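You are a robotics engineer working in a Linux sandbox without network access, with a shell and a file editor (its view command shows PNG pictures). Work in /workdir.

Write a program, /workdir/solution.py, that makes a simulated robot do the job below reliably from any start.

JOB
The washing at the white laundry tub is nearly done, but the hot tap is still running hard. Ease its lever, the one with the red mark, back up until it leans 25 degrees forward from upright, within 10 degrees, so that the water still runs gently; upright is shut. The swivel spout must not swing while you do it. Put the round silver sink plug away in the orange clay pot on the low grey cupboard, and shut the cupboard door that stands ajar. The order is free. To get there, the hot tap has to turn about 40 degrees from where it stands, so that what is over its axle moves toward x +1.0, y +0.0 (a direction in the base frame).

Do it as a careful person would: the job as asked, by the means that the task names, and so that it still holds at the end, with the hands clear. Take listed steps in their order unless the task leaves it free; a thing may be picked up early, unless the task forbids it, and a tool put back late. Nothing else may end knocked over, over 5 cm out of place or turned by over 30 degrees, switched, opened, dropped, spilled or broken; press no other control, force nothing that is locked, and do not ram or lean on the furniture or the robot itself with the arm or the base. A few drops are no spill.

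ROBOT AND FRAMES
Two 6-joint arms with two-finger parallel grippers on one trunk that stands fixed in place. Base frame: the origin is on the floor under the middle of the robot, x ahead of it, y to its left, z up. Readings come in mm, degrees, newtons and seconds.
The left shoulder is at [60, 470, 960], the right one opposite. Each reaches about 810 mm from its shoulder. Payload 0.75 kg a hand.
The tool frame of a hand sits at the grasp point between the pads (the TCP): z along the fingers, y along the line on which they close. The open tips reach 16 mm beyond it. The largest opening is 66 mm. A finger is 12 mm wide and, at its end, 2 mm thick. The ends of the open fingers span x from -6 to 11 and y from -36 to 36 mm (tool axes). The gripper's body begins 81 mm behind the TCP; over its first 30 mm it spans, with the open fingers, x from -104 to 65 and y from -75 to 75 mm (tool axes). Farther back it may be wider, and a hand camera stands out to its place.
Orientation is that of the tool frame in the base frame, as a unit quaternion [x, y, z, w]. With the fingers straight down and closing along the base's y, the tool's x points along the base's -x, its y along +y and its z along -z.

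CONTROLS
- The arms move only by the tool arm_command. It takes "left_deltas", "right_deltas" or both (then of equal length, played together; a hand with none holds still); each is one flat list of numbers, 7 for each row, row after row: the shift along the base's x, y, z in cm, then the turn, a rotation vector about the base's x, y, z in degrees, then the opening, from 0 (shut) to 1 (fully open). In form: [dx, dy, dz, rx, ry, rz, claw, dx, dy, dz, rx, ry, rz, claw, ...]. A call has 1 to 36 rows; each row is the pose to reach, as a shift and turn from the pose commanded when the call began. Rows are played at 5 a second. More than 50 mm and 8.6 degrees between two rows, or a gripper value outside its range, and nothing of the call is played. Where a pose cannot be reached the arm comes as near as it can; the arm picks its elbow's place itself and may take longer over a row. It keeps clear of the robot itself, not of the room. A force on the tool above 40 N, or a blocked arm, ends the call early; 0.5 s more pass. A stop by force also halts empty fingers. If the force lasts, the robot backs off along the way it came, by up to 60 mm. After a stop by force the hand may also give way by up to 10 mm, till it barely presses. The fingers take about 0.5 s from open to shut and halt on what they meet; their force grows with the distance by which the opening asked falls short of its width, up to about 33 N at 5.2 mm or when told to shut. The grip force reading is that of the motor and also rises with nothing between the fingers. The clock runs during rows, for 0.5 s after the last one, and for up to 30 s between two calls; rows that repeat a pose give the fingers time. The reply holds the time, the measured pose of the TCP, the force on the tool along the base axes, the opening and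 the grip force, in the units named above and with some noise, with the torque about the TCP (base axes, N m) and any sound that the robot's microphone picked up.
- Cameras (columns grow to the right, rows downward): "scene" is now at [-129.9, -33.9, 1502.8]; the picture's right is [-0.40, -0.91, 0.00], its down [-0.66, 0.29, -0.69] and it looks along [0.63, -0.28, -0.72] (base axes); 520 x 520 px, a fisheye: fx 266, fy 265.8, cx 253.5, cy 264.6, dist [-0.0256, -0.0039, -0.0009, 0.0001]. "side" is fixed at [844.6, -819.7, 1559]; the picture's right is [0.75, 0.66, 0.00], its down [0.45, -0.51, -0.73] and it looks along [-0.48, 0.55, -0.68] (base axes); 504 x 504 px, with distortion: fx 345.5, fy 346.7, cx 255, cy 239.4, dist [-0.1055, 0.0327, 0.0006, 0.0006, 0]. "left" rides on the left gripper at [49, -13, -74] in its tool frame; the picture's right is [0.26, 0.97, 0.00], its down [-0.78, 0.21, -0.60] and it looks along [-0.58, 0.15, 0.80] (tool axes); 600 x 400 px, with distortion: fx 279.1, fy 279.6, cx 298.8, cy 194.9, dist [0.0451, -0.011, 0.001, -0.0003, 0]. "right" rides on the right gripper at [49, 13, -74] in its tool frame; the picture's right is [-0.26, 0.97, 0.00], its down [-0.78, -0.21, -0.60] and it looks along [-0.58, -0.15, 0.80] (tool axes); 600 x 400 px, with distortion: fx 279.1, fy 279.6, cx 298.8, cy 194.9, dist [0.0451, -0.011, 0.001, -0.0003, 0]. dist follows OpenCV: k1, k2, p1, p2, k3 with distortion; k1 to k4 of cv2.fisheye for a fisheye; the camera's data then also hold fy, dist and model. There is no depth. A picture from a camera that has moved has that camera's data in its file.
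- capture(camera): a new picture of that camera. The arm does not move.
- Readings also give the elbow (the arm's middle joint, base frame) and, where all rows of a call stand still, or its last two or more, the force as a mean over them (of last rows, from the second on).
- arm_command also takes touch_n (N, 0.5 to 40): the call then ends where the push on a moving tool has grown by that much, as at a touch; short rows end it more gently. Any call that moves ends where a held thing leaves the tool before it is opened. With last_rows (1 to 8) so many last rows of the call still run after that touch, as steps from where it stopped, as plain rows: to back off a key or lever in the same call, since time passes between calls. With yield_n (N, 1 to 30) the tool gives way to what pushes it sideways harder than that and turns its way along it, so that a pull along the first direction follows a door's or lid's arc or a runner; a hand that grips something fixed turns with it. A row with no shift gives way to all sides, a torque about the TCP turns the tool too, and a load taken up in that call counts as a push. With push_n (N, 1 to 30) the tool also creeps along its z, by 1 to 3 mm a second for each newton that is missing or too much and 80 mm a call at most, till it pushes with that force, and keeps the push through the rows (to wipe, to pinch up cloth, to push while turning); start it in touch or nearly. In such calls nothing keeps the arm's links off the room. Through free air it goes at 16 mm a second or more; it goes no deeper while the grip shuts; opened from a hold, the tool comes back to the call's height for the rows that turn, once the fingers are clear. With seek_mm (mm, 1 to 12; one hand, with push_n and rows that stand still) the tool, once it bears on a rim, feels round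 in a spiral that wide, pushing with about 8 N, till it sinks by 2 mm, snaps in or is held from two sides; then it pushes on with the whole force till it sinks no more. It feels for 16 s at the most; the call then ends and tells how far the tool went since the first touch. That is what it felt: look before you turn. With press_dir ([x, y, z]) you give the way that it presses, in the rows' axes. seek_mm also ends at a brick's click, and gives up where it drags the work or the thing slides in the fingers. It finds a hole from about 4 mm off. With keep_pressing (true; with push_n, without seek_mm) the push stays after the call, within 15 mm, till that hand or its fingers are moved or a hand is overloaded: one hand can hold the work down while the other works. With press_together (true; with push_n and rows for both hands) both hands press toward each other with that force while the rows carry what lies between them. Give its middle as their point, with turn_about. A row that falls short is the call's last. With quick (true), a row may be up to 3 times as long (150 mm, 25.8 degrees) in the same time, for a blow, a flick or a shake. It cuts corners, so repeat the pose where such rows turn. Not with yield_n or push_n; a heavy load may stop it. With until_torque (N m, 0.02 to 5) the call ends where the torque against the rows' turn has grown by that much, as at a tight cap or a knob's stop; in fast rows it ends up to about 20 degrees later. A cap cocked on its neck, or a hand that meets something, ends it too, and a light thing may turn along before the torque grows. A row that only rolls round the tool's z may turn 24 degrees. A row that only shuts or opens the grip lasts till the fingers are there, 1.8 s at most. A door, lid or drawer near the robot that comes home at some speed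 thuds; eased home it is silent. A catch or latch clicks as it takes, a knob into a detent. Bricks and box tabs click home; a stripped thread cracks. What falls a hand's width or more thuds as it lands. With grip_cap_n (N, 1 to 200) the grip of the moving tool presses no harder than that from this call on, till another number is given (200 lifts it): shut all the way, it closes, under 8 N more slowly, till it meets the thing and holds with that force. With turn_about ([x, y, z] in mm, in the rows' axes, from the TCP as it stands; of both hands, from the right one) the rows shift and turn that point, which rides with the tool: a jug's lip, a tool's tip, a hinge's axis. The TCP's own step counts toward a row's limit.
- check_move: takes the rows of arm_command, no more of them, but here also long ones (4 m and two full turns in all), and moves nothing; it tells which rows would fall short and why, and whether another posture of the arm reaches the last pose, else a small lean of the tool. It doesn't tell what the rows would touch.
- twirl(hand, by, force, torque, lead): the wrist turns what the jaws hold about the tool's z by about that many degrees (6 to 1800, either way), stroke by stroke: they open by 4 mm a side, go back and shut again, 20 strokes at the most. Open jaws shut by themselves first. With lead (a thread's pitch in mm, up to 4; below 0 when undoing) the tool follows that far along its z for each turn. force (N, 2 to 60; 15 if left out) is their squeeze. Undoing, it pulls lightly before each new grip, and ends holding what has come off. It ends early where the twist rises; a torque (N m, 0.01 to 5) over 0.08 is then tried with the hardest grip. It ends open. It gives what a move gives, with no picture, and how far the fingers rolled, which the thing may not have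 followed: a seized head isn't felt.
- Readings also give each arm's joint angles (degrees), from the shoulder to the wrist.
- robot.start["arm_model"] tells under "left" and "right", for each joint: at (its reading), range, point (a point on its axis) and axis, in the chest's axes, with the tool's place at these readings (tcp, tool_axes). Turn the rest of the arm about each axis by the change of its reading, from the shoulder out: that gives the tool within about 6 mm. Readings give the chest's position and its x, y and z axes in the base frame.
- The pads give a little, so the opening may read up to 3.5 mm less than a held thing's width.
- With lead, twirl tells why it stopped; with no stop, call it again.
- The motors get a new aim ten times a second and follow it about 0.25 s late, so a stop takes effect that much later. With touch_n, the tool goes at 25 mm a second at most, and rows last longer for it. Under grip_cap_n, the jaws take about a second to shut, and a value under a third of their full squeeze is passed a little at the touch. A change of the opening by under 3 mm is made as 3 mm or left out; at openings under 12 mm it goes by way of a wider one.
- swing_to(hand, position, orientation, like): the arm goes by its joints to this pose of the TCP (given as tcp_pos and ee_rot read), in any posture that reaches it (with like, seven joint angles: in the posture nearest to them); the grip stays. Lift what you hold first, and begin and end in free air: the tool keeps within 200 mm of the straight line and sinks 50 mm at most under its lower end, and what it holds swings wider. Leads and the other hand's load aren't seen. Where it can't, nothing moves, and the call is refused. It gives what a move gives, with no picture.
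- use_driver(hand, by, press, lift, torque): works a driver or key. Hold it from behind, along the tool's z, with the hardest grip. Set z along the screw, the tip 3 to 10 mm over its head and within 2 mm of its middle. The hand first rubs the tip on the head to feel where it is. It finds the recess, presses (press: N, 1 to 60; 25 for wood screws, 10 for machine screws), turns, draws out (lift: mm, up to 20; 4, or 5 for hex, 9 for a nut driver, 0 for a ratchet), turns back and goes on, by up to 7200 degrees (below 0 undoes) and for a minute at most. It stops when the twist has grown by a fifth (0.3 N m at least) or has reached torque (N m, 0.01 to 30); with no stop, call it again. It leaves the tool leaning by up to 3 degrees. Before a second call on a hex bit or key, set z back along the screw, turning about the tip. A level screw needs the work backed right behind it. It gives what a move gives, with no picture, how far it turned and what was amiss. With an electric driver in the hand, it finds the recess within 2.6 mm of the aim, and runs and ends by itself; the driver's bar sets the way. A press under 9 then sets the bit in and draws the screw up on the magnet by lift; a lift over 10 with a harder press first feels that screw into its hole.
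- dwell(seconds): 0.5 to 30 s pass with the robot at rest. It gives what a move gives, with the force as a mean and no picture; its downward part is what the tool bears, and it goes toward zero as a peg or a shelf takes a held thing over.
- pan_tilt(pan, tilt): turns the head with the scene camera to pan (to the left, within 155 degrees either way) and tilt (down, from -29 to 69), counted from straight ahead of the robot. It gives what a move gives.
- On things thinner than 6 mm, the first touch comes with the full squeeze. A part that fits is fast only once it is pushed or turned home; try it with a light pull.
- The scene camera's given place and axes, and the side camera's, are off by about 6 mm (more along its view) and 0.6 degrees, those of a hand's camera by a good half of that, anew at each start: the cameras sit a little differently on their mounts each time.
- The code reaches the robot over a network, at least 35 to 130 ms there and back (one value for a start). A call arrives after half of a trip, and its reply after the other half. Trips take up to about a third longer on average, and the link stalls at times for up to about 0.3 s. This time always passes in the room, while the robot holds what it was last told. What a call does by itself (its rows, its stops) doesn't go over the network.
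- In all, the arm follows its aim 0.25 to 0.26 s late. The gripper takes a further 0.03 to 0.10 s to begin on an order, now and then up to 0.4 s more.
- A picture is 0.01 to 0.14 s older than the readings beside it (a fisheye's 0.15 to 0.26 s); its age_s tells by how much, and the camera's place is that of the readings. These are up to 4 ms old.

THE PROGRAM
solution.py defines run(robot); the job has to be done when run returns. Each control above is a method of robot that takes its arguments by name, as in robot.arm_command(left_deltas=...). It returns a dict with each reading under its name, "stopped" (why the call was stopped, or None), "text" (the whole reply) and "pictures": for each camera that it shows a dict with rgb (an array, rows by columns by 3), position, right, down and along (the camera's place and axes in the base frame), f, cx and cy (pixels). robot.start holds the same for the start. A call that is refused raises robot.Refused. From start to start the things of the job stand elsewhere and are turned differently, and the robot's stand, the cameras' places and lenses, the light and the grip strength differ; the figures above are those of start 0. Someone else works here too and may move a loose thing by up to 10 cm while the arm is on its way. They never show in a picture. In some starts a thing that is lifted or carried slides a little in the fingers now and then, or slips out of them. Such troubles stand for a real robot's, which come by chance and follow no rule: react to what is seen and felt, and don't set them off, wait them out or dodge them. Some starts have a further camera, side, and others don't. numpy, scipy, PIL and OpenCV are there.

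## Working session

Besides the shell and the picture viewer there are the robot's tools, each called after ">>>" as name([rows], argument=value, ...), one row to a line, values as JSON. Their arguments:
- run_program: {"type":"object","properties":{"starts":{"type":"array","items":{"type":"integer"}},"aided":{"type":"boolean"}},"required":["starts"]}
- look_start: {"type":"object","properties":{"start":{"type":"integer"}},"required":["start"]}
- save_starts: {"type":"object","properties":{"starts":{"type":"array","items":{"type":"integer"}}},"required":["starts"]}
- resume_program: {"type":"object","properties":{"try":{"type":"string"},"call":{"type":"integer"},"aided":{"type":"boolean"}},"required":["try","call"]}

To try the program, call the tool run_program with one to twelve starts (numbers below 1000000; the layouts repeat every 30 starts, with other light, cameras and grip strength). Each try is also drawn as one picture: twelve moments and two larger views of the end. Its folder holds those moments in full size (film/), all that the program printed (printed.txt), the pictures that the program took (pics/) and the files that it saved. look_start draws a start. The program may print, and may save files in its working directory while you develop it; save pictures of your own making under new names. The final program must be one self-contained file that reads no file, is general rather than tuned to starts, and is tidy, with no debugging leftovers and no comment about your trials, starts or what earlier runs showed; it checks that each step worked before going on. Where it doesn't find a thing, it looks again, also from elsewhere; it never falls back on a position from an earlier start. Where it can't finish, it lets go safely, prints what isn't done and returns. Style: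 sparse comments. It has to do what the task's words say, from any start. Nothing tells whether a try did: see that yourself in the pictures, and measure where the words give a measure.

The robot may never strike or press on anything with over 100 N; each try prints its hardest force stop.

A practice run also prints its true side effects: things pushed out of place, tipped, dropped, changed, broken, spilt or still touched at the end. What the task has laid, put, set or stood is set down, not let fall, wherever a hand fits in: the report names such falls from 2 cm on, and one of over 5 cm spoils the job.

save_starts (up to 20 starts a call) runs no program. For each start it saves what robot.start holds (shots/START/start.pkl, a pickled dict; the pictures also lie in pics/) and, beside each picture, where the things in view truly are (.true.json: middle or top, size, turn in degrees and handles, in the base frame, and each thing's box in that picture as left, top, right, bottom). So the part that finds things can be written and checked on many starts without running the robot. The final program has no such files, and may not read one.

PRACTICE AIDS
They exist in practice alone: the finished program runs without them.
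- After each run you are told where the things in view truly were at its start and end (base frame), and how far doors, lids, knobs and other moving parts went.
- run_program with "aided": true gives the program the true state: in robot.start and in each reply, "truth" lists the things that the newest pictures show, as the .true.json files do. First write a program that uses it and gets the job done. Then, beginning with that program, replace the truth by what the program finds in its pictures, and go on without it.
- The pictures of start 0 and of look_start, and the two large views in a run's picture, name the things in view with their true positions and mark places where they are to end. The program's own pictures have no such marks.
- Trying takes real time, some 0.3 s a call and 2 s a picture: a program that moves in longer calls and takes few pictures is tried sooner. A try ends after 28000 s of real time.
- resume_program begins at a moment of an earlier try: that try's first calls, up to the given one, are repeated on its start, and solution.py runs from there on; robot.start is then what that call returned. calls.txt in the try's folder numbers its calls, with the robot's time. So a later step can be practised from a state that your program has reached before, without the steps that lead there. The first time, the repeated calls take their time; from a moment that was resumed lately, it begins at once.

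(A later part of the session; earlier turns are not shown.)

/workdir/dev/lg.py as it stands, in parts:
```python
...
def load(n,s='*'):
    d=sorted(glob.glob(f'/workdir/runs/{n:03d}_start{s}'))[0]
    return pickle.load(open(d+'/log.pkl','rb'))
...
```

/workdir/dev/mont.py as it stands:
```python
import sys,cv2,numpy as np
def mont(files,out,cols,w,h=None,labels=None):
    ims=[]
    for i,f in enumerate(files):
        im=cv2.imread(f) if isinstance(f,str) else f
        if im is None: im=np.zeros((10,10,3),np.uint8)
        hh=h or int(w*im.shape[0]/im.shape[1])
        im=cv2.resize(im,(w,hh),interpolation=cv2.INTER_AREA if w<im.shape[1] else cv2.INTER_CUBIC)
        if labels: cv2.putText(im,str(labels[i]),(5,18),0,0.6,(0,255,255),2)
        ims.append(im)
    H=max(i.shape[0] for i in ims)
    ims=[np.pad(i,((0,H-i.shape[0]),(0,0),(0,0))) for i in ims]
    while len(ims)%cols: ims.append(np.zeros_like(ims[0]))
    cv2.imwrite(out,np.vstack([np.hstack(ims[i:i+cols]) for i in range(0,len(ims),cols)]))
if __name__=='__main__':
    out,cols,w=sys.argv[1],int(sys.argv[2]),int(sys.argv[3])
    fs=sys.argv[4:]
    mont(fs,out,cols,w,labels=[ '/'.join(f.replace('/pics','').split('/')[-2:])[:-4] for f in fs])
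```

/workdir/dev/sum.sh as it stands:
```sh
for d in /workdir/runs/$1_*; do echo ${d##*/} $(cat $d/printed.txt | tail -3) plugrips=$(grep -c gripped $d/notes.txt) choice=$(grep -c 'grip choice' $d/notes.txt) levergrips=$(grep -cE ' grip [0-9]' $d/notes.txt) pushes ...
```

>>> run_program(starts=[1200,2311,3422,4533,5644,6755,7866,8977,10088,11199,12310,13422])

```text
start 1200: the program ran to its end; ended at 108 s after 71 calls; force stops 0; side effects: none; picture: runs/024_start1200/film.png
truly, at the start (base frame, mm): hot tap middle [815.0, -416.0, 919.0], turned to 65.0 degrees (shut 0.0, open 85.0); plug middle [646.0, 213.0, 813.0], turned -54.0 degrees; clay pot middle [614.0, 60.0, 858.0], turned -180.0 degrees; right low cupboard door middle [391.0, 46.0, 441.0], turned to 25.0 degrees (shut 0.0, open 108.0); tap spout middle [756.0, -480.0, 1130.0], turned to 0.0 degrees (shut 0.0, open 60.0)
truly, at the end (base frame, mm): hot tap middle [826.0, -416.0, 929.0], turned to 22.8 degrees (shut 0.0, open 85.0); plug middle [614.0, 60.0, 821.0], turned -66.0 degrees; clay pot middle [614.0, 60.0, 858.0], turned 180.0 degrees; right low cupboard door middle [476.0, 61.0, 441.0], turned to -0.0 degrees (shut 0.0, open 108.0); tap spout middle [756.0, -480.0, 1130.0], turned to 0.0 degrees (shut 0.0, open 60.0); sponge middle [614.0, -50.0, 816.0]
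truly, parts that move: hot tap turns from 0 (shut) to 85 (open) degrees: 65 at the start, 22.8 to 65 on the way, 22.8 at the end; right low cupboard door turns from 0 (shut) to 108 (open) degrees: 25 at the start, -0 to 25 on the way, -0 at the end; tap spout turns from 0 (shut) to 60 (open) degrees: 0 at the start, 0 to 0 on the way, 0 at the end; cold tap turns from 0 (shut) to 85 (open) degrees: 0 at the start, 0 to 0 on the way, 0 at the end

start 2311: the program ran to its end; ended at 118 s after 76 calls; force stops 0; side effects: none; picture: runs/024_start2311/film.png
truly, at the start (base frame, mm): hot tap middle [815.0, -467.0, 919.0], turned to 65.0 degrees (shut 0.0, open 85.0); plug middle [513.0, 110.0, 813.0], turned 87.0 degrees; clay pot middle [634.0, 10.0, 858.0], turned 180.0 degrees; right low cupboard door middle [391.0, -4.0, 441.0], turned to 25.0 degrees (shut 0.0, open 108.0); tap spout middle [756.0, -530.0, 1130.0], turned to 0.0 degrees (shut 0.0, open 60.0)
truly, at the end (base frame, mm): hot tap middle [825.0, -467.0, 929.0], turned to 24.7 degrees (shut 0.0, open 85.0); plug middle [634.0, 10.0, 821.0], turned 100.0 degrees; clay pot middle [634.0, 10.0, 858.0], turned 180.0 degrees; right low cupboard door middle [476.0, 11.0, 441.0], turned to 0.0 degrees (shut 0.0, open 108.0); tap spout middle [756.0, -530.0, 1130.0], turned to 0.0 degrees (shut 0.0, open 60.0)
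truly, parts that move: hot tap turns from 0 (shut) to 85 (open) degrees: 65 at the start, 24.7 to 65 on the way, 24.7 at the end; right low cupboard door turns from 0 (shut) to 108 (open) degrees: 25 at the start, 0 to 25 on the way, 0 at the end; tap spout turns from 0 (shut) to 60 (open) degrees: 0 at the start, 0 to 0 on the way, 0 at the end; cold tap turns from 0 (shut) to 85 (open) degrees: 0 at the start, 0 to 0 on the way, 0 at the end; left low cupboard door turns from 0 (shut) to 108 (open) degrees: 0 at the start, 0 to 0 on the way, 0 at the end

start 3422: the program ran to its end; ended at 114 s after 76 calls; force stops 0; side effects: none; picture: runs/024_start3422/film.png
truly, at the start (base frame, mm): hot tap middle [815.0, -416.0, 919.0], turned to 65.0 degrees (shut 0.0, open 85.0); plug middle [618.0, 199.0, 813.0], turned -12.0 degrees; clay pot middle [591.0, 60.0, 858.0], turned -180.0 degrees; right low cupboard door middle [391.0, 46.0, 441.0], turned to 25.0 degrees (shut 0.0, open 108.0); tap spout middle [756.0, -480.0, 1130.0], turned to 0.0 degrees (shut 0.0, open 60.0)
truly, at the end (base frame, mm): hot tap middle [826.0, -416.0, 929.0], turned to 23.1 degrees (shut 0.0, open 85.0); plug middle [591.0, 60.0, 821.0], turned -25.0 degrees; clay pot middle [591.0, 60.0, 858.0], turned -180.0 degrees; right low cupboard door middle [476.0, 61.0, 441.0], turned to -0.0 degrees (shut 0.0, open 108.0); tap spout middle [756.0, -480.0, 1130.0], turned to 0.0 degrees (shut 0.0, open 60.0); sponge middle [591.0, -50.0, 816.0]
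truly, parts that move: hot tap turns from 0 (shut) to 85 (open) degrees: 65 at the start, 23.1 to 65 on the way, 23.1 at the end; right low cupboard door turns from 0 (shut) to 108 (open) degrees: 25 at the start, -0 to 25 on the way, -0 at the end; tap spout turns from 0 (shut) to 60 (open) degrees: 0 at the start, 0 to 0 on the way, 0 at the end; cold tap turns from 0 (shut) to 85 (open) degrees: 0 at the start, 0 to 0 on the way, 0 at the end

start 4533: the program ran to its end; ended at 111 s after 71 calls; force stops 0; side effects: none; picture: runs/024_start4533/film.png
truly, at the start (base frame, mm): hot tap middle [815.0, -417.0, 919.0], turned to 65.0 degrees (shut 0.0, open 85.0); plug middle [562.0, 185.0, 813.0], turned -149.0 degrees; clay pot middle [626.0, 60.0, 858.0], turned 180.0 degrees; right low cupboard door middle [391.0, 46.0, 441.0], turned to 25.0 degrees (shut 0.0, open 108.0); tap spout middle [756.0, -480.0, 1130.0], turned to 0.0 degrees (shut 0.0, open 60.0)
truly, at the end (base frame, mm): hot tap middle [827.0, -417.0, 930.0], turned to 20.0 degrees (shut 0.0, open 85.0); plug middle [626.0, 60.0, 821.0], turned -147.0 degrees; clay pot middle [626.0, 60.0, 858.0], turned 179.0 degrees; right low cupboard door middle [476.0, 61.0, 441.0], turned to -0.0 degrees (shut 0.0, open 108.0); tap spout middle [756.0, -480.0, 1130.0], turned to 0.0 degrees (shut 0.0, open 60.0)
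truly, parts that move: hot tap turns from 0 (shut) to 85 (open) degrees: 65 at the start, 20 to 65 on the way, 20 at the end; right low cupboard door turns from 0 (shut) to 108 (open) degrees: 25 at the start, -0 to 25 on the way, -0 at the end; tap spout turns from 0 (shut) to 60 (open) degrees: 0 at the start, 0 to 0 on the way, 0 at the end; cold tap turns from 0 (shut) to 85 (open) degrees: 0 at the start, 0 to 0 on the way, 0 at the end

start 5644: the program ran to its end; ended at 120 s after 77 calls; force stops 0; side effects: none; picture: runs/024_start5644/film.png
truly, at the start (base frame, mm): hot tap middle [815.0, -416.0, 919.0], turned to 65.0 degrees (shut 0.0, open 85.0); plug middle [547.0, 200.0, 813.0], turned -25.0 degrees; clay pot middle [570.0, 27.0, 858.0], turned -180.0 degrees; right low cupboard door middle [391.0, 46.0, 441.0], turned to 25.0 degrees (shut 0.0, open 108.0); tap spout middle [756.0, -480.0, 1130.0], turned to 0.0 degrees (shut 0.0, open 60.0)
truly, at the end (base frame, mm): hot tap middle [825.0, -416.0, 929.0], turned to 25.1 degrees (shut 0.0, open 85.0); plug middle [570.0, 28.0, 821.0], turned -35.0 degrees; clay pot middle [570.0, 27.0, 858.0], turned 180.0 degrees; right low cupboard door middle [476.0, 61.0, 441.0], turned to -0.0 degrees (shut 0.0, open 108.0); tap spout middle [756.0, -480.0, 1130.0], turned to 0.0 degrees (shut 0.0, open 60.0); sponge middle [570.0, -83.0, 816.0]
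truly, parts that move: hot tap turns from 0 (shut) to 85 (open) degrees: 65 at the start, 25.1 to 65.1 on the way, 25.1 at the end; right low cupboard door turns from 0 (shut) to 108 (open) degrees: 25 at the start, -0 to 25 on the way, -0 at the end; tap spout turns from 0 (shut) to 60 (open) degrees: 0 at the start, 0 to 0 on the way, 0 at the end; cold tap turns from 0 (shut) to 85 (open) degrees: 0 at the start, 0 to 0 on the way, 0 at the end

start 6755: the program ran to its end; ended at 138 s after 87 calls; force stops 0; side effects: none; picture: runs/024_start6755/film.png
truly, at the start (base frame, mm): hot tap middle [815.0, -466.0, 919.0], turned to 65.0 degrees (shut 0.0, open 85.0); plug middle [556.0, 146.0, 813.0], turned 98.0 degrees; clay pot middle [584.0, 19.0, 858.0], turned -174.0 degrees; right low cupboard door middle [391.0, -4.0, 441.0], turned to 25.0 degrees (shut 0.0, open 108.0); tap spout middle [756.0, -530.0, 1130.0], turned to 0.0 degrees (shut 0.0, open 60.0); sponge middle [570.0, -137.0, 816.0]
truly, at the end (base frame, mm): hot tap middle [825.0, -466.0, 929.0], turned to 27.2 degrees (shut 0.0, open 85.0); plug middle [584.0, 19.0, 821.0], turned 91.0 degrees; clay pot middle [584.0, 19.0, 858.0], turned -174.0 degrees; right low cupboard door middle [476.0, 11.0, 441.0], turned to -0.0 degrees (shut 0.0, open 108.0); tap spout middle [756.0, -530.0, 1130.0], turned to 0.0 degrees (shut 0.0, open 60.0)
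truly, parts that move: hot tap turns from 0 (shut) to 85 (open) degrees: 65 at the start, 21.8 to 65 on the way, 27.2 at the end; right low cupboard door turns from 0 (shut) to 108 (open) degrees: 25 at the start, -0 to 25 on the way, -0 at the end; tap spout turns from 0 (shut) to 60 (open) degrees: 0 at the start, 0 to 0 on the way, 0 at the end; cold tap turns from 0 (shut) to 85 (open) degrees: 0 at the start, 0 to 0 on the way, 0 at the end

start 7866: the program ran to its end; ended at 109 s after 73 calls; force stops 0; side effects: none; picture: runs/024_start7866/film.png
truly, at the start (base frame, mm): hot tap middle [815.0, -417.0, 919.0], turned to 65.0 degrees (shut 0.0, open 85.0); plug middle [542.0, 191.0, 813.0], turned -35.0 degrees; clay pot middle [614.0, 60.0, 858.0], turned 180.0 degrees; right low cupboard door middle [391.0, 46.0, 441.0], turned to 25.0 degrees (shut 0.0, open 108.0); tap spout middle [756.0, -480.0, 1130.0], turned to 0.0 degrees (shut 0.0, open 60.0)
truly, at the end (base frame, mm): hot tap middle [825.0, -417.0, 929.0], turned to 25.3 degrees (shut 0.0, open 85.0); plug middle [614.0, 60.0, 821.0], turned -28.0 degrees; clay pot middle [614.0, 60.0, 858.0], turned 180.0 degrees; right low cupboard door middle [476.0, 61.0, 441.0], turned to -0.0 degrees (shut 0.0, open 108.0); tap spout middle [756.0, -480.0, 1130.0], turned to 0.0 degrees (shut 0.0, open 60.0); sponge middle [614.0, -50.0, 816.0]
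truly, parts that move: hot tap turns from 0 (shut) to 85 (open) degrees: 65 at the start, 25.3 to 65 on the way, 25.3 at the end; right low cupboard door turns from 0 (shut) to 108 (open) degrees: 25 at the start, 0 to 25 on the way, -0 at the end; tap spout turns from 0 (shut) to 60 (open) degrees: 0 at the start, 0 to 0 on the way, 0 at the end; cold tap turns from 0 (shut) to 85 (open) degrees: 0 at the start, 0 to 0 on the way, 0 at the end

start 8977: the program ran to its end; ended at 124 s after 81 calls; force stops 0; side effects: none; picture: runs/024_start8977/film.png
truly, at the start (base frame, mm): hot tap middle [815.0, -417.0, 919.0], turned to 65.0 degrees (shut 0.0, open 85.0); plug middle [630.0, 192.0, 813.0], turned -126.0 degrees; clay pot middle [595.0, 60.0, 858.0], turned 180.0 degrees; right low cupboard door middle [391.0, 46.0, 441.0], turned to 25.0 degrees (shut 0.0, open 108.0); tap spout middle [756.0, -480.0, 1130.0], turned to 0.0 degrees (shut 0.0, open 60.0)
truly, at the end (base frame, mm): hot tap middle [826.0, -417.0, 929.0], turned to 22.8 degrees (shut 0.0, open 85.0); plug middle [595.0, 60.0, 821.0], turned -134.0 degrees; clay pot middle [595.0, 60.0, 858.0], turned 180.0 degrees; right low cupboard door middle [476.0, 61.0, 441.0], turned to 0.0 degrees (shut 0.0, open 108.0); tap spout middle [756.0, -480.0, 1130.0], turned to 0.0 degrees (shut 0.0, open 60.0); sponge middle [595.0, -50.0, 816.0]
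truly, parts that move: hot tap turns from 0 (shut) to 85 (open) degrees: 65 at the start, 22.8 to 65 on the way, 22.8 at the end; right low cupboard door turns from 0 (shut) to 108 (open) degrees: 25 at the start, 0 to 25 on the way, 0 at the end; tap spout turns from 0 (shut) to 60 (open) degrees: 0 at the start, 0 to 0 on the way, 0 at the end; cold tap turns from 0 (shut) to 85 (open) degrees: 0 at the start, 0 to 0 on the way, 0 at the end

start 10088: the program ran to its end; ended at 166 s after 118 calls; force stops 1, the hardest at 40 N; side effects: none; picture: runs/024_start10088/film.png
truly, at the start (base frame, mm): hot tap middle [815.0, -416.0, 919.0], turned to 65.0 degrees (shut 0.0, open 85.0); plug middle [547.0, 193.0, 813.0], turned -79.0 degrees; clay pot middle [602.0, 60.0, 858.0], turned -180.0 degrees; right low cupboard door middle [391.0, 46.0, 441.0], turned to 25.0 degrees (shut 0.0, open 108.0); tap spout middle [756.0, -480.0, 1130.0], turned to 0.0 degrees (shut 0.0, open 60.0); sponge middle [602.0, -50.0, 816.0]
truly, at the end (base frame, mm): hot tap middle [825.0, -416.0, 929.0], turned to 25.0 degrees (shut 0.0, open 85.0); plug middle [611.0, 53.0, 821.0], turned -91.0 degrees; clay pot middle [610.0, 52.0, 858.0], turned 179.0 degrees; right low cupboard door middle [476.0, 61.0, 441.0], turned to -0.0 degrees (shut 0.0, open 108.0); tap spout middle [756.0, -480.0, 1130.0], turned to 0.0 degrees (shut 0.0, open 60.0); sponge middle [602.0, -50.0, 816.0]
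truly, parts that move: hot tap turns from 0 (shut) to 85 (open) degrees: 65 at the start, 25 to 65 on the way, 25 at the end; right low cupboard door turns from 0 (shut) to 108 (open) degrees: 25 at the start, -0 to 25 on the way, -0 at the end; tap spout turns from 0 (shut) to 60 (open) degrees: 0 at the start, 0 to 0 on the way, 0 at the end; cold tap turns from 0 (shut) to 85 (open) degrees: 0 at the start, 0 to 0 on the way, 0 at the end

start 11199: the program ran to its end; ended at 117 s after 75 calls; force stops 0; side effects: none; picture: runs/024_start11199/film.png
truly, at the start (base frame, mm): hot tap middle [815.0, -417.0, 919.0], turned to 65.0 degrees (shut 0.0, open 85.0); plug middle [538.0, 201.0, 813.0], turned -111.0 degrees; clay pot middle [638.0, 60.0, 858.0], turned 180.0 degrees; right low cupboard door middle [391.0, 46.0, 441.0], turned to 25.0 degrees (shut 0.0, open 108.0); tap spout middle [756.0, -480.0, 1130.0], turned to 0.0 degrees (shut 0.0, open 60.0)
truly, at the end (base frame, mm): hot tap middle [826.0, -417.0, 929.0], turned to 21.4 degrees (shut 0.0, open 85.0); plug middle [638.0, 59.0, 821.0], turned -119.0 degrees; clay pot middle [638.0, 60.0, 858.0], turned 178.0 degrees; right low cupboard door middle [476.0, 61.0, 441.0], turned to -0.0 degrees (shut 0.0, open 108.0); tap spout middle [756.0, -480.0, 1130.0], turned to 0.0 degrees (shut 0.0, open 60.0)
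truly, parts that move: hot tap turns from 0 (shut) to 85 (open) degrees: 65 at the start, 21.4 to 65 on the way, 21.4 at the end; right low cupboard door turns from 0 (shut) to 108 (open) degrees: 25 at the start, -0 to 25 on the way, -0 at the end; tap spout turns from 0 (shut) to 60 (open) degrees: 0 at the start, 0 to 0 on the way, 0 at the end; cold tap turns from 0 (shut) to 85 (open) degrees: 0 at the start, 0 to 0 on the way, 0 at the end

start 12310: the program ran to its end; ended at 107 s after 73 calls; force stops 0; side effects: none; picture: runs/024_start12310/film.png
truly, at the start (base frame, mm): hot tap middle [815.0, -417.0, 919.0], turned to 65.0 degrees (shut 0.0, open 85.0); plug middle [624.0, 188.0, 813.0], turned 37.0 degrees; clay pot middle [592.0, 60.0, 858.0], turned 180.0 degrees; right low cupboard door middle [391.0, 46.0, 441.0], turned to 25.0 degrees (shut 0.0, open 108.0); tap spout middle [756.0, -480.0, 1130.0], turned to 0.0 degrees (shut 0.0, open 60.0); sponge middle [592.0, -50.0, 816.0]
truly, at the end (base frame, mm): hot tap middle [825.0, -417.0, 929.0], turned to 25.5 degrees (shut 0.0, open 85.0); plug middle [592.0, 62.0, 821.0], turned 25.0 degrees; clay pot middle [592.0, 61.0, 858.0], turned -180.0 degrees; right low cupboard door middle [476.0, 61.0, 441.0], turned to 0.0 degrees (shut 0.0, open 108.0); tap spout middle [756.0, -480.0, 1130.0], turned to 0.0 degrees (shut 0.0, open 60.0); sponge middle [592.0, -50.0, 816.0]
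truly, parts that move: hot tap turns from 0 (shut) to 85 (open) degrees: 65 at the start, 25.5 to 65 on the way, 25.5 at the end; right low cupboard door turns from 0 (shut) to 108 (open) degrees: 25 at the start, 0 to 25 on the way, 0 at the end; tap spout turns from 0 (shut) to 60 (open) degrees: 0 at the start, 0 to 0 on the way, 0 at the end; cold tap turns from 0 (shut) to 85 (open) degrees: 0 at the start, 0 to 0 on the way, 0 at the end; left low cupboard door turns from 0 (shut) to 108 (open) degrees: 0 at the start, 0 to 0 on the way, 0 at the end

start 13422: the program ran to its end; ended at 108 s after 76 calls; force stops 0; side effects: none; picture: runs/024_start13422/film.png
truly, at the start (base frame, mm): hot tap middle [815.0, -467.0, 919.0], turned to 65.0 degrees (shut 0.0, open 85.0); plug middle [629.0, 133.0, 813.0], turned 27.0 degrees; clay pot middle [586.0, 10.0, 858.0], turned 180.0 degrees; right low cupboard door middle [391.0, -4.0, 441.0], turned to 25.0 degrees (shut 0.0, open 108.0); tap spout middle [756.0, -530.0, 1130.0], turned to 0.0 degrees (shut 0.0, open 60.0); sponge middle [586.0, -100.0, 816.0]
truly, at the end (base frame, mm): hot tap middle [824.0, -467.0, 928.0], turned to 28.1 degrees (shut 0.0, open 85.0); plug middle [586.0, 10.0, 821.0], turned 20.0 degrees; clay pot middle [586.0, 10.0, 858.0], turned 180.0 degrees; right low cupboard door middle [476.0, 11.0, 441.0], turned to 0.0 degrees (shut 0.0, open 108.0); tap spout middle [756.0, -530.0, 1130.0], turned to 0.0 degrees (shut 0.0, open 60.0); sponge middle [586.0, -100.0, 816.0]
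truly, parts that move: hot tap turns from 0 (shut) to 85 (open) degrees: 65 at the start, 28.1 to 65.1 on the way, 28.1 at the end; right low cupboard door turns from 0 (shut) to 108 (open) degrees: 25 at the start, 0 to 25 on the way, 0 at the end; tap spout turns from 0 (shut) to 60 (open) degrees: 0 at the start, 0 to 0 on the way, 0 at the end; cold tap turns from 0 (shut) to 85 (open) degrees: 0 at the start, 0 to 0 on the way, 0 at the end
```

```bash
cd /workdir/dev; bash sum.sh 024; for s in 10088; do echo == $s; cut -c1-250 /workdir/runs/024_start$s/notes.txt | grep -vE "approach (110|50) " | tail -52; done
```

```text
024_start10088 plugrips=2 choice=4 levergrips=1 pushes=1 checks=0.0 0.0 0.74 1
024_start11199 plugrips=1 choice=1 levergrips=1 pushes=1 checks=0.76 0
024_start1200 plugrips=1 choice=1 levergrips=1 pushes=1 checks=0.67 0
024_start12310 plugrips=1 choice=1 levergrips=1 pushes=1 checks=0.70 0
024_start13422 plugrips=1 choice=2 levergrips=1 pushes=1 checks=0.77 0
024_start2311 plugrips=1 choice=2 levergrips=1 pushes=1 checks=0.84 0
024_start3422 plugrips=1 choice=1 levergrips=1 pushes=1 checks=0.66 0
024_start4533 plugrips=1 choice=1 levergrips=1 pushes=1 checks=0.75 0
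024_start5644 plugrips=1 choice=1 levergrips=1 pushes=1 checks=0.73 0
024_start6755 plugrips=1 choice=2 levergrips=2 pushes=1 checks=0.71 0
024_start7866 plugrips=1 choice=1 levergrips=1 pushes=1 checks=0.73 0
024_start8977 plugrips=1 choice=2 levergrips=1 pushes=1 checks=0.79 0
== 10088
4 see_tap [(0.49, '[ 838.1 -420.3 921.6]', '[-1. -1. -0.6]', '[58.8 0.3]')] |
6 see_tap [(0.52, '[ 830.5 -415.4 914. ]', '[-2. 0.5 -1.5]', '[64.7 0.6]')] |
8 see_tap [(0.87, '[ 835.2 -405.4 920.3]', '[-1.7 -3.5 0.8]', '[65.2 0.6]')] |
10 see_tap [(0.81, '[ 833. -405.3 918.3]', '[-1.8 -2.7 0.1]', '[65.2 0.5]')] |
12 grip 13.7 [ 761.5 -400.1 940.6] [ 11.4 58.7 69.1 24.3 -58.8 -21.3] [-10.9 -0.3 5.8] |
14 turn 60.8 [ 3.4 2. -0.1] 13.7 [-19.2 -2.1 -6.8] [ 11.7 58. 68. 26.8 -56. -22.9]  |
15 turn 50.9 [ 4.4 1.3 -1.5] 13.3 [-16.8 -0.9 -7.4] [ 11.3 57.4 66.7 27. -53. -24. ]  |
16 turn 41.1 [ 4.6 0.2 -2.8] 12.9 [-9.8 -0.2 -7.8] [ 11.3 55.4 65.7 30.6 -46.3 -28.2]  |
17 turn 31.6 [ 4.8 -1.3 -4.6] 12.9 [-10.3 -0.7 -7.8] [ 11. 53.3 63.8 37.4 -37.3 -35.3]  |
18 turn 24.7 [ 4.7 -2.5 -6. ] 13.3 [-13.3 -0.7 -8.1] [ 10.9 52.7 61. 46.2 -31.3 -43.5]  |
22 see_tap [(0.57, '[ 829.6 -415.6 915.1]', '[-1.8 -0.8 -1.4]', '[22.8 0.7]')] |
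28 front (([[500.1, -40.5, 808.7], [478.5, 268.8, 808.7]]), ([1. , 0.1, 0. ])) 20.113798 |
28 strip (([[418.8, -1.6, 808.7], [301.5, 219.2, 808.7]]), ([0.9, 0.5, 0. ])) 16.01526 |
28 survey the door that stands ajar [610.1 77.5 808.7] {'hinge': ([ 489.3, -134. , 808.7]), 'yaw': 4.888411786169485, 'sense': 1, 'angle': 23.111588213830515} |
31 near strip (([[ 442.8, -104.2, 808.7], [ 324.5, 138.5, 808.7]]), ([0.9, 0.4, 0. ])) [-27. -17.6] |
35 push 18.5 [345.5 125.6 785.3] [ 52.7 29.3 105.5 -9.4 35.2 -144.8] [ 1. -3.5 -0.3] None False |
36 push 13.9 [363.6 134.6 783.2] [ 51.2 29.1 107.5 -15.4 30.4 -138.2] [ 9.7 -14. -6.9] None False |
37 push 9.2 [386.4 141.5 782.3] [ 49.6 29.4 108.6 -24.4 25.6 -129.6] [ 2.1 -4.6 7. ] None False |
38 push 4.6 [408.2 146. 781.9] [ 48.2 30.3 108.7 -34.9 22.4 -118.9] [-6.7 5.8 5.9] None False |
39 push 0.0 [429.7 150.6 779. ] [ 47.1 32.1 107.9 -48.2 21. -105.1] [-9.6 10. 6.9] None True |
44 front (([[500.8, -38.2, 807.8], [484.6, 271.3, 807.8]]), ([1. , 0.1, 0. ])) 20.10664 |
44 strip (([[478.3, -29.4, 807.8], [466.3, 200.3, 807.8]]), ([1. , 0.1, 0. ])) 14.949189 |
44 survey the door [610.9 77.7 807.8] {'hinge': ([ 469.6, -144.5, 808.7]), 'yaw': 4.888411786169485, 'sense': 1, 'angle': -0.2503806404704526} |
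47 survey the plug [610.9 77.7 807.8] [546.1 207.6 807.8] |
47 grip choice (33.4, 12, 52) |
53 approach 18 [570.6 154.5 801.9] None 23 [543.6 185.5 877.9] [ 34.3 27.4 95.9 -29.8 22.2 -138. ] [ 3.5 -2.1 6. ] |
54 grip choice (33.4, 12, 52) |
62 grip choice (31.55, -25, 46) |
68 approach 18 [578.9 144.8 796.4] [608.9 49.5 796.4] 38 [576.5 149.5 872.3] [ 24.9 36.4 83.7 48.5 29.3 111.1] [ 5.2 -0.6 5.2] |
70 approach 0 [578.7 144.7 796.4] None 38 [576.5 149.3 840.1] [ 24.8 39.8 84.4 54.8 27.1 103.7] [ 4.3 -2.4 5.3] |
72 approach 0 [578.9 144.6 796.4] None 38 [574.9 150.1 822.3] [ 24.8 41.5 85. 58. 26. 100.2] [ 4.2 -1. 4.9] |
75 gripped 19.5 |
76 carry [575.5 155.4 929.4] [ 2.1 -6.8 -86.1] 0.0 [ 24.5 36.1 84.6 49.3 29.6 109.9] [3.9 0.4 0.5] stopped in row 5 (left hand): the held thing left the tool; the commanded pose is now the measured one |
81 check [608.1 47.9 796.4] 0.0 False |
83 check [607.4 47. 796.4] 0.0 False |
85 survey the plug [625.9 69.8 801.8] [593.2 169.7 801.8] |
85 grip choice (33.4, -12, 52) |
91 approach 18 [580.7 144.8 798.8] [610.8 46.8 798.8] 30 [576.9 148.2 875.5] [ 29.4 35.2 82.1 17.3 26.3 155. ] [ 5.1 -2.1 7. ] |
93 approach 0 [580.3 144.5 799. ] None 30 [576.5 148.1 842.7] [ 29.6 38.3 83.5 19.6 22. 152.4] [ 3.9 -1.6 6.1] |
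95 approach 0 [580.1 144.8 799. ] None 30 [575.4 147.9 824.2] [ 29.6 40.2 84. 21.7 19.9 150.2] [ 1.6 -0.7 5.6] |
100 gripped 19.1 |
101 carry [577.7 152.7 932. ] [-0.8 0.3 -2.7] 19.1 [ 29.1 27.6 78.8 12. 36.7 160.5] [ -1.8 1. -10. ] None |
102 carry [610.8 46.8 932. ] [-0.2 0.9 0.9] 19.1 [ 34.5 46.6 46.1 13.7 47.3 159.3] [-29. 19.8 -4.2] None |
103 pot [608. 47.8 799. ] (1, 175, 0.98) |
107 carry [608. 47.8 902. ] [-0.3 0.4 -2.3] 18.7 [ 34.7 46.8 52.2 15. 41. 157.4] [ 15.2 -10.1 -4.3] None |
108 pot [607.4 47.7 799. ] (1, 146, 0.99) |
110 carry [607.4 47.7 885. ] [-0. 1. -0.6] 18.7 [ 34.7 47.4 54. 15.7 38.7 156.5] [-20.7 13.4 -0.6] None |
111 pot [607.5 47.6 799. ] (1, 122, 0.99) |
117 check [608.5 48.3 799. ] 0.7460871689253885 True |
```

```bash
cd /workdir/dev; for s in 6755 4533; do echo == $s; cut -c1-220 /workdir/runs/024_start$s/notes.txt | head -24; done
```

```text
== 6755
4 see_tap [(0.38, '[ 859.8 -464. 898.6]', '[-2.9 -0.1 -0.8]', '[59.9 0.5]')] |
6 see_tap [(0.44, '[ 845.7 -462.9 902.7]', '[-1.5 1.5 -1.4]', '[65.7 0.5]')] |
8 see_tap [(0.76, '[ 839. -466.9 901.8]', '[-2.7 -0.3 -0.5]', '[65.7 0.6]')] |
10 see_tap [(0.69, '[ 838. -465.3 903.1]', '[-3.1 -2.3 -0.4]', '[59.9 0.5]')] |
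12 grip 13.0 [ 766.3 -462.8 926. ] [ 4.6 59.9 69.8 17.1 -58.4 -16.7] [-9.1 -0.2 5.6] |
14 turn 59.0 [ 2.6 -1.6 1.5] 13.0 [-18.6 -0.4 -6.3] [ 4.7 58.9 68.9 18.2 -55.5 -17.6]  |
15 turn 48.8 [ 3. -1.7 0.8] 13.0 [-15.5 -0.1 -5.4] [ 4.8 57.8 67.7 19.4 -51.6 -19. ]  |
16 turn 38.8 [ 3.1 -1.6 0.3] 13.0 [-12.1 -0.1 -6.8] [ 4.9 55.3 66.9 23.2 -43.5 -22.7]  |
17 turn 27.8 [ 3.1 -0.5 -0.2] 13.0 [-10.3 -1.2 -7.2] [ 5.1 53.3 64.1 30.8 -33.3 -29.9]  |
18 turn 25.3 [ 3. -0.1 -0.2] 13.0 [-12.5 0.5 -7. ] [ 5.2 52.6 62.9 35.9 -29.2 -34.9]  |
22 see_tap [(0.5, '[ 844.3 -462.7 901.6]', '[-1.9 0.4 -0.4]', '[19.1 0.6]')] |
24 see_tap [(0.76, '[ 839.3 -466.4 903.9]', '[-2.6 -1. -1.7]', '[19.6 0.5]')] |
26 see_tap [(0.75, '[ 839.9 -464.9 904.8]', '[-2.2 0.2 -0.9]', '[18. 0.6]')] |
28 grip 13.2 [ 806.5 -463. 963.4] [ 4.6 61.4 55.8 22.4 -44.4 -23.6] [-15.9 -2.2 5.1] |
30 turn 22.4 [-1.2 -0.5 -1.9] 13.2 [23.8 0.2 -7.6] [ 5.2 52.2 61.2 42. -25.7 -41.2]  |
31 turn 25.9 [-1.1 -0.3 -1.9] 13.2 [30.7 1.2 -6.7] [ 5.4 51.7 62.4 43. -26.3 -41. ]  |
35 see_tap [(0.49, '[ 842.7 -461.5 901.9]', '[-1.9 1.2 -0.4]', '[26. 0.7]')] |
41 front (([[503.6, -29.5, 810.8], [498.4, 270.4, 810.8]]), ([1., 0., 0.])) 19.495178 |
41 strip (([[411.8, 3.8, 810.8], [310. , 187.5, 810.8]]), ([0.9, 0.5, 0. ])) 13.436735 |
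41 survey the door that stands ajar [602.2 52.2 810.8] {'hinge': ([ 503.9, -162.3, 810.8]), 'yaw': 4.35110127630217, 'sense': 1, 'angle': 24.648898723697833} |
44 near strip (([[ 450.9, -144. , 810.8], [ 328.1, 107.7, 810.8]]), ([0.9, 0.4, 0. ])) [-37.5 -22.8] |
48 push 19.7 [348.8 92.1 786.6] [ 54.6 33.6 96.7 -7.3 41. -147.2] [ 11.2 -16.9 -6.1] None False |
49 push 14.8 [370.5 103.5 785.6] [ 52.6 32.7 99.6 -12.2 34.9 -142.4] [ 10. -14.9 -7.2] None False |
50 push 9.9 [394.2 109.2 785.8] [ 51.3 32.9 100.8 -20.5 30. -134. ] [ 1. -2.8 6.6] None False |
== 4533
4 see_tap [(0.45, '[ 871.2 -384.7 890.8]', '[-0.2 1.3 -1. ]', '[68.4 0.3]')] |
6 see_tap [(0.43, '[ 859.4 -397.1 905.3]', '[0.4 1.5 0.3]', '[66.8 0.6]')] |
8 see_tap [(0.74, '[ 843. -400.2 894.4]', '[-0.9 0.3 2. ]', '[66.2 0.5]')] |
10 see_tap [(0.73, '[ 844.3 -402.2 896.6]', '[-0.2 2.6 1. ]', '[64.7 0.5]')] |
12 grip 12.9 [ 775.9 -403. 923.3] [ 11. 60. 65.8 26.8 -51.4 -22.6] [-20.4 -3.3 7.3] |
14 turn 61.2 [ 3.3 -1.8 0.5] 12.9 [-19.1 -1.4 -5.8] [ 10.9 59.3 64.9 27.8 -48.9 -23.7]  |
15 turn 51.5 [ 3.1 -1.5 0.1] 12.9 [-14.5 -0.3 -7. ] [ 10.7 58.5 63.5 29. -45.4 -25.5]  |
16 turn 41.7 [ 2.7 -1.1 0.1] 12.9 [-13.9 -0.3 -6.4] [ 10.7 56.9 61.7 33.8 -38.8 -30.4]  |
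17 turn 30.7 [2. 0. 0.9] 12.9 [-14.5 0. -5.9] [ 10.7 55.6 57.9 44.6 -29.8 -41.3]  |
18 turn 24.4 [1.5 1.6 2.3] 13.0 [-10.1 0.9 -5. ] [ 10.9 55.3 53.6 61.8 -24. -58.4]  |
22 see_tap [(0.48, '[ 856.6 -394.3 902.2]', '[-0.1 2.3 0.5]', '[22.3 0.6]')] |
28 front (([[498.6, -28.2, 819.9], [498.6, 271.8, 819.9]]), ([1., 0., 0.])) 19.481016 |
28 strip (([[402.5, 11.4, 819.9], [317. , 203.3, 819.9]]), ([0.9, 0.4, 0. ])) 13.649887 |
28 survey the door that stands ajar [640.6 51.8 819.9] {'hinge': ([ 479.7, -162.1, 819.9]), 'yaw': 0.6422314131943558, 'sense': 1, 'angle': 23.357768586805648} |
31 near strip (([[ 440.1, -131.1, 819.9], [ 334.7, 117.5, 819.9]]), ([0.9, 0.4, 0. ])) [-23.5 -18.8] |
35 push 18.7 [353.3 108.2 796.3] [ 53.2 30.4 100.5 -8.1 39.1 -146.4] [ 3. -4.9 5.4] None False |
36 push 14.0 [374.9 115.6 793.7] [ 51.6 30.6 101.7 -13.8 34.6 -140.6] [ 2.2 -5.3 5.6] None False |
37 push 9.3 [398.4 120.7 792.9] [ 50.1 31.1 102.2 -20.6 30.2 -133.9] [ 2.2 -5.1 5.3] None False |
38 push 4.7 [419.3 123.8 792.3] [ 49. 32.1 102.1 -29.1 27. -125.2] [-8.8 10.1 4.5] None True |
43 front (([[495.1, -15. , 820.7], [500.2, 274.9, 820.7]]), ([ 1., -0., 0.])) 18.83034 |
43 strip (([[473.1, -14.6, 820.7], [476.4, 175.3, 820.7]]), ([ 1., -0., 0.])) 12.349857 |
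43 survey the door [640.3 52.5 820.7] {'hinge': ([ 460.4, -170.7, 819.9]), 'yaw': 0.6422314131943558, 'sense': 1, 'angle': -0.22833551458073284} |
46 survey the plug [640.7 52.4 820.5] [574.5 177. 820.5] |
46 grip choice (33.4, 12, 52) |
```

```bash
cd /workdir/runs/024_start10088; ls . pics | tr '\n' ' '; echo; grep -n -i "stop" calls.txt | cut -c1-300; grep -E "^(4[7-9]|5[0-9]|6[0-9]|7[0-6]|9[5-9]|10[0-9]|11[0-9]) " notes.txt | cut -c1-240; cat /workdir/dev/x_rec.py; cat /workdir/dev/lg.py
```

```text
.: calls.txt film film.png log.pkl notes.txt pics printed.txt solution.py  pics: 000_left.json 000_left.png 000_right.json 000_right.png 000_scene.json 000_scene.png 000_side.json 000_side.png 001_left.json 001_left.png 002_right.json 002_right.png 004_right.json 004_right.png 007_right.json 007_right.png 009_right.json 009_right.png 011_right.json 011_right.png 015_right.json 015_right.png 026_right.json 026_right.png 034_left.json 034_left.png 038_left.json 038_left.png 054_left.json 054_left.png 058_left.json 058_left.png 060_left.json 060_left.png 063_left.json 063_left.png 065_left.json 065_left.png 069_left.json 069_left.png 071_left.json 071_left.png 079_left.json 079_left.png 081_left.json 081_left.png 083_left.json 083_left.png 086_left.json 086_left.png 088_left.json 088_left.png 099_left.json 099_left.png 101_left.json 101_left.png 103_left.json 103_left.png 106_left.json 106_left.png 108_left.json 108_left.png 110_left.json 110_left.png 112_left.json 112_left.png 115_left.json 115_left.png 124_left.json 124_left.png 130_left.json 130_left.png 133_left.json 133_left.png 140_left.json 140_left.png 
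47 survey the plug [610.9 77.7 807.8] [546.1 207.6 807.8] |
47 grip choice (33.4, 12, 52) |
49 approach 110 [550.3 186. 799.9] [607. 54.2 799.9] 59 [540.4 207.4 971.4] [ 32.1 18.1 89.8 -15.3 38.6 -155.2] [ 17.4 -11.6 1.9] |
51 approach 50 [547.7 184.6 800. ] [604.3 52. 800. ] 59 [544.5 188.1 940.2] [ 34. 21.8 91.7 -21. 31.4 -148. ] [ 3.1 -0.5 6.6] |
53 approach 18 [570.6 154.5 801.9] None 23 [543.6 185.5 877.9] [ 34.3 27.4 95.9 -29.8 22.2 -138. ] [ 3.5 -2.1 6. ] |
54 grip choice (33.4, 12, 52) |
56 approach 110 [586.2 141.4 800. ] [605.6 54.5 800. ] 6 [563.7 160.5 979.4] [ 34.7 25.3 77.4 -13.8 42.2 -157.6] [-16.8 12.1 -4.7] |
58 approach 50 [584. 140.6 800. ] [603.5 53.6 800. ] 6 [580.1 141.8 935.6] [ 35.4 32.1 75.3 -16.2 36.9 -154.7] [-16.9 12.6 -1. ] |
62 grip choice (31.55, -25, 46) |
64 approach 110 [579.1 145.6 795. ] [610. 50.5 795. ] 38 [578. 146.1 977.1] [ 25.1 29.5 73.7 32.2 43.3 130.5] [-17.8 6. -2.2] |
66 approach 50 [579. 145.3 795.9] [609.1 49.7 795.9] 38 [577.1 151.2 933.2] [ 24.6 31.2 80.1 39.4 36.2 121.7] [ 1.9 -0.6 5.5] |
68 approach 18 [578.9 144.8 796.4] [608.9 49.5 796.4] 38 [576.5 149.5 872.3] [ 24.9 36.4 83.7 48.5 29.3 111.1] [ 5.2 -0.6 5.2] |
70 approach 0 [578.7 144.7 796.4] None 38 [576.5 149.3 840.1] [ 24.8 39.8 84.4 54.8 27.1 103.7] [ 4.3 -2.4 5.3] |
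72 approach 0 [578.9 144.6 796.4] None 38 [574.9 150.1 822.3] [ 24.8 41.5 85. 58. 26. 100.2] [ 4.2 -1. 4.9] |
75 gripped 19.5 |
76 carry [575.5 155.4 929.4] [ 2.1 -6.8 -86.1] 0.0 [ 24.5 36.1 84.6 49.3 29.6 109.9] [3.9 0.4 0.5] stopped in row 5 (left hand): the held thing left the tool; the commanded pose is now the measured one |
95 approach 0 [580.1 144.8 799. ] None 30 [575.4 147.9 824.2] [ 29.6 40.2 84. 21.7 19.9 150.2] [ 1.6 -0.7 5.6] |
100 gripped 19.1 |
101 carry [577.7 152.7 932. ] [-0.8 0.3 -2.7] 19.1 [ 29.1 27.6 78.8 12. 36.7 160.5] [ -1.8 1. -10. ] None |
102 carry [610.8 46.8 932. ] [-0.2 0.9 0.9] 19.1 [ 34.5 46.6 46.1 13.7 47.3 159.3] [-29. 19.8 -4.2] None |
103 pot [608. 47.8 799. ] (1, 175, 0.98) |
107 carry [608. 47.8 902. ] [-0.3 0.4 -2.3] 18.7 [ 34.7 46.8 52.2 15. 41. 157.4] [ 15.2 -10.1 -4.3] None |
108 pot [607.4 47.7 799. ] (1, 146, 0.99) |
110 carry [607.4 47.7 885. ] [-0. 1. -0.6] 18.7 [ 34.7 47.4 54. 15.7 38.7 156.5] [-20.7 13.4 -0.6] None |
111 pot [607.5 47.6 799. ] (1, 122, 0.99) |
117 check [608.5 48.3 799. ] 0.7460871689253885 True |

import pickle
np.set_printoptions(linewidth=200, precision=1, suppress=True, legacy='1.25')
LOG = []
class Rec:
    def __init__(self, robot):
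        self._r = robot; self.start = robot.start; self.Refused = robot.Refused; self.tag = ''
        LOG.append(('start', {}, robot.start, ''))
    def __getattr__(self, name):
        f = getattr(self._r, name)
        def g(**kw):
            r = f(**kw); LOG.append((name, kw, r, self.tag)); return r
        return g
def dump():
    pickle.dump(LOG, open('log.pkl', 'wb'))
def truth(r):
    return {t['name']: t for t in r.get('truth', [])}
def note(*a):
    T = truth(LOG[-1][2])
    with open('notes.txt', 'a') as f:
        print(len(LOG) - 1, *[' '.join(str(x).replace('array', '').split()) for x in a], '|', *[f"{k.split()[-1]}={t['now']}" for k, t in T.items() if k in ('hot tap', 'right low cupboard door')], *[f"{k[-4:]}={np.array(t['centre'])}" + (f"/{t['tilt']}" if t.get('tilt') else '') for k, t in T.items() if k in ('plug', 'clay pot')], file=f)
import sys,glob,pickle,cv2,numpy as np
sys.path.insert(0,'/workdir/dev')
from base import *
from mont import mont
def load(n,s='*'):
    d=sorted(glob.glob(f'/workdir/runs/{n:03d}_start{s}'))[0]
    return pickle.load(open(d+'/log.pkl','rb'))
def snaps(n):
    out={};last=None
    for tag,r in load(n):
        if 'left_tcp_pos' in r: last=r
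        if tag.startswith('snap'):
            for c,p in r['pictures'].items():
                p=dict(p);p['state']=last;p['cam']=c;p['truth']=r.get('truth')
                out[tag[5:]]=p
    return out
if __name__=='__main__':
    S=snaps(int(sys.argv[1])); cols,w=int(sys.argv[2]),int(sys.argv[3]); tags=sys.argv[4:] or list(S)
    mont([np.ascontiguousarray(S[t]['rgb'][...,::-1]) for t in tags],'/workdir/dev/m1.png',cols,w,labels=tags)
```

```bash
cd /workdir/dev; python3 - <<'E'
import pickle,numpy as np,cv2
from mont import mont
np.set_printoptions(linewidth=200, precision=1, suppress=True)
L=pickle.load(open('/workdir/runs/024_start10088/log.pkl','rb'))
for i,(n,kw,r,t) in enumerate(L):
    if 47<=i<=64 and 'left_tcp_pos' in r:
        print(i,n,r['t'],np.array(r['left_tcp_pos']),np.array(r['left_contact_force']),r['left_width'],r['stopped'], len(kw.get('left_deltas',[]))//7)
    elif r.get('stopped'): print(i,n,r['stopped'])
idx=[47,49,51,53,56,58,64,66]
mont([np.ascontiguousarray(L[i][2]['pictures']['left']['rgb'][...,::-1]) for i in idx],'m1.png',3,520,labels=[str(i) for i in idx])
E
```

```text
48 swing_to 79.9 [540.4 207.4 971.4] [ 17.4 -11.6   1.9] 65.9 None 0
50 arm_command 81.9 [544.5 188.1 940.2] [ 3.1 -0.5  6.6] 65.9 None 5
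52 arm_command 84.2 [543.6 185.5 877.9] [ 3.5 -2.1  6. ] 65.9 None 7
54 arm_command 86.8 [542.2 185.8 978.1] [-1.   0.9 -9.6] 65.9 None 8
55 swing_to 87.8 [563.7 160.5 979.4] [-16.8  12.1  -4.7] 65.9 None 0
57 arm_command 90.0 [580.1 141.8 935.6] [-16.9  12.6  -1. ] 65.9 None 6
59 arm_command 92.2 [587.8 133.1 929.9] [-0.2  0.5 30.1] 65.5 None 6
60 arm_command 93.6 [588.5 133.1 930.3] [1.5 0.3 1.9] 65.9 stopped in row 5 (left hand): the force on the tool passed its limit at 40 N (the readings are from after the stop); the commanded pose is now the measured one 7
61 arm_command 95.2 [587.4 133.8 971.5] [-2.3  2.6 -9.4] 65.9 None 5
62 arm_command 96.1 [588.5 132.9 980.5] [ 2.4 -2.1 -6.6] 65.9 None 2
63 swing_to 100.5 [578.  146.1 977.1] [-17.8   6.   -2.2] 65.9 None 0
76 arm_command stopped in row 5 (left hand): the held thing left the tool; the commanded pose is now the measured one
```

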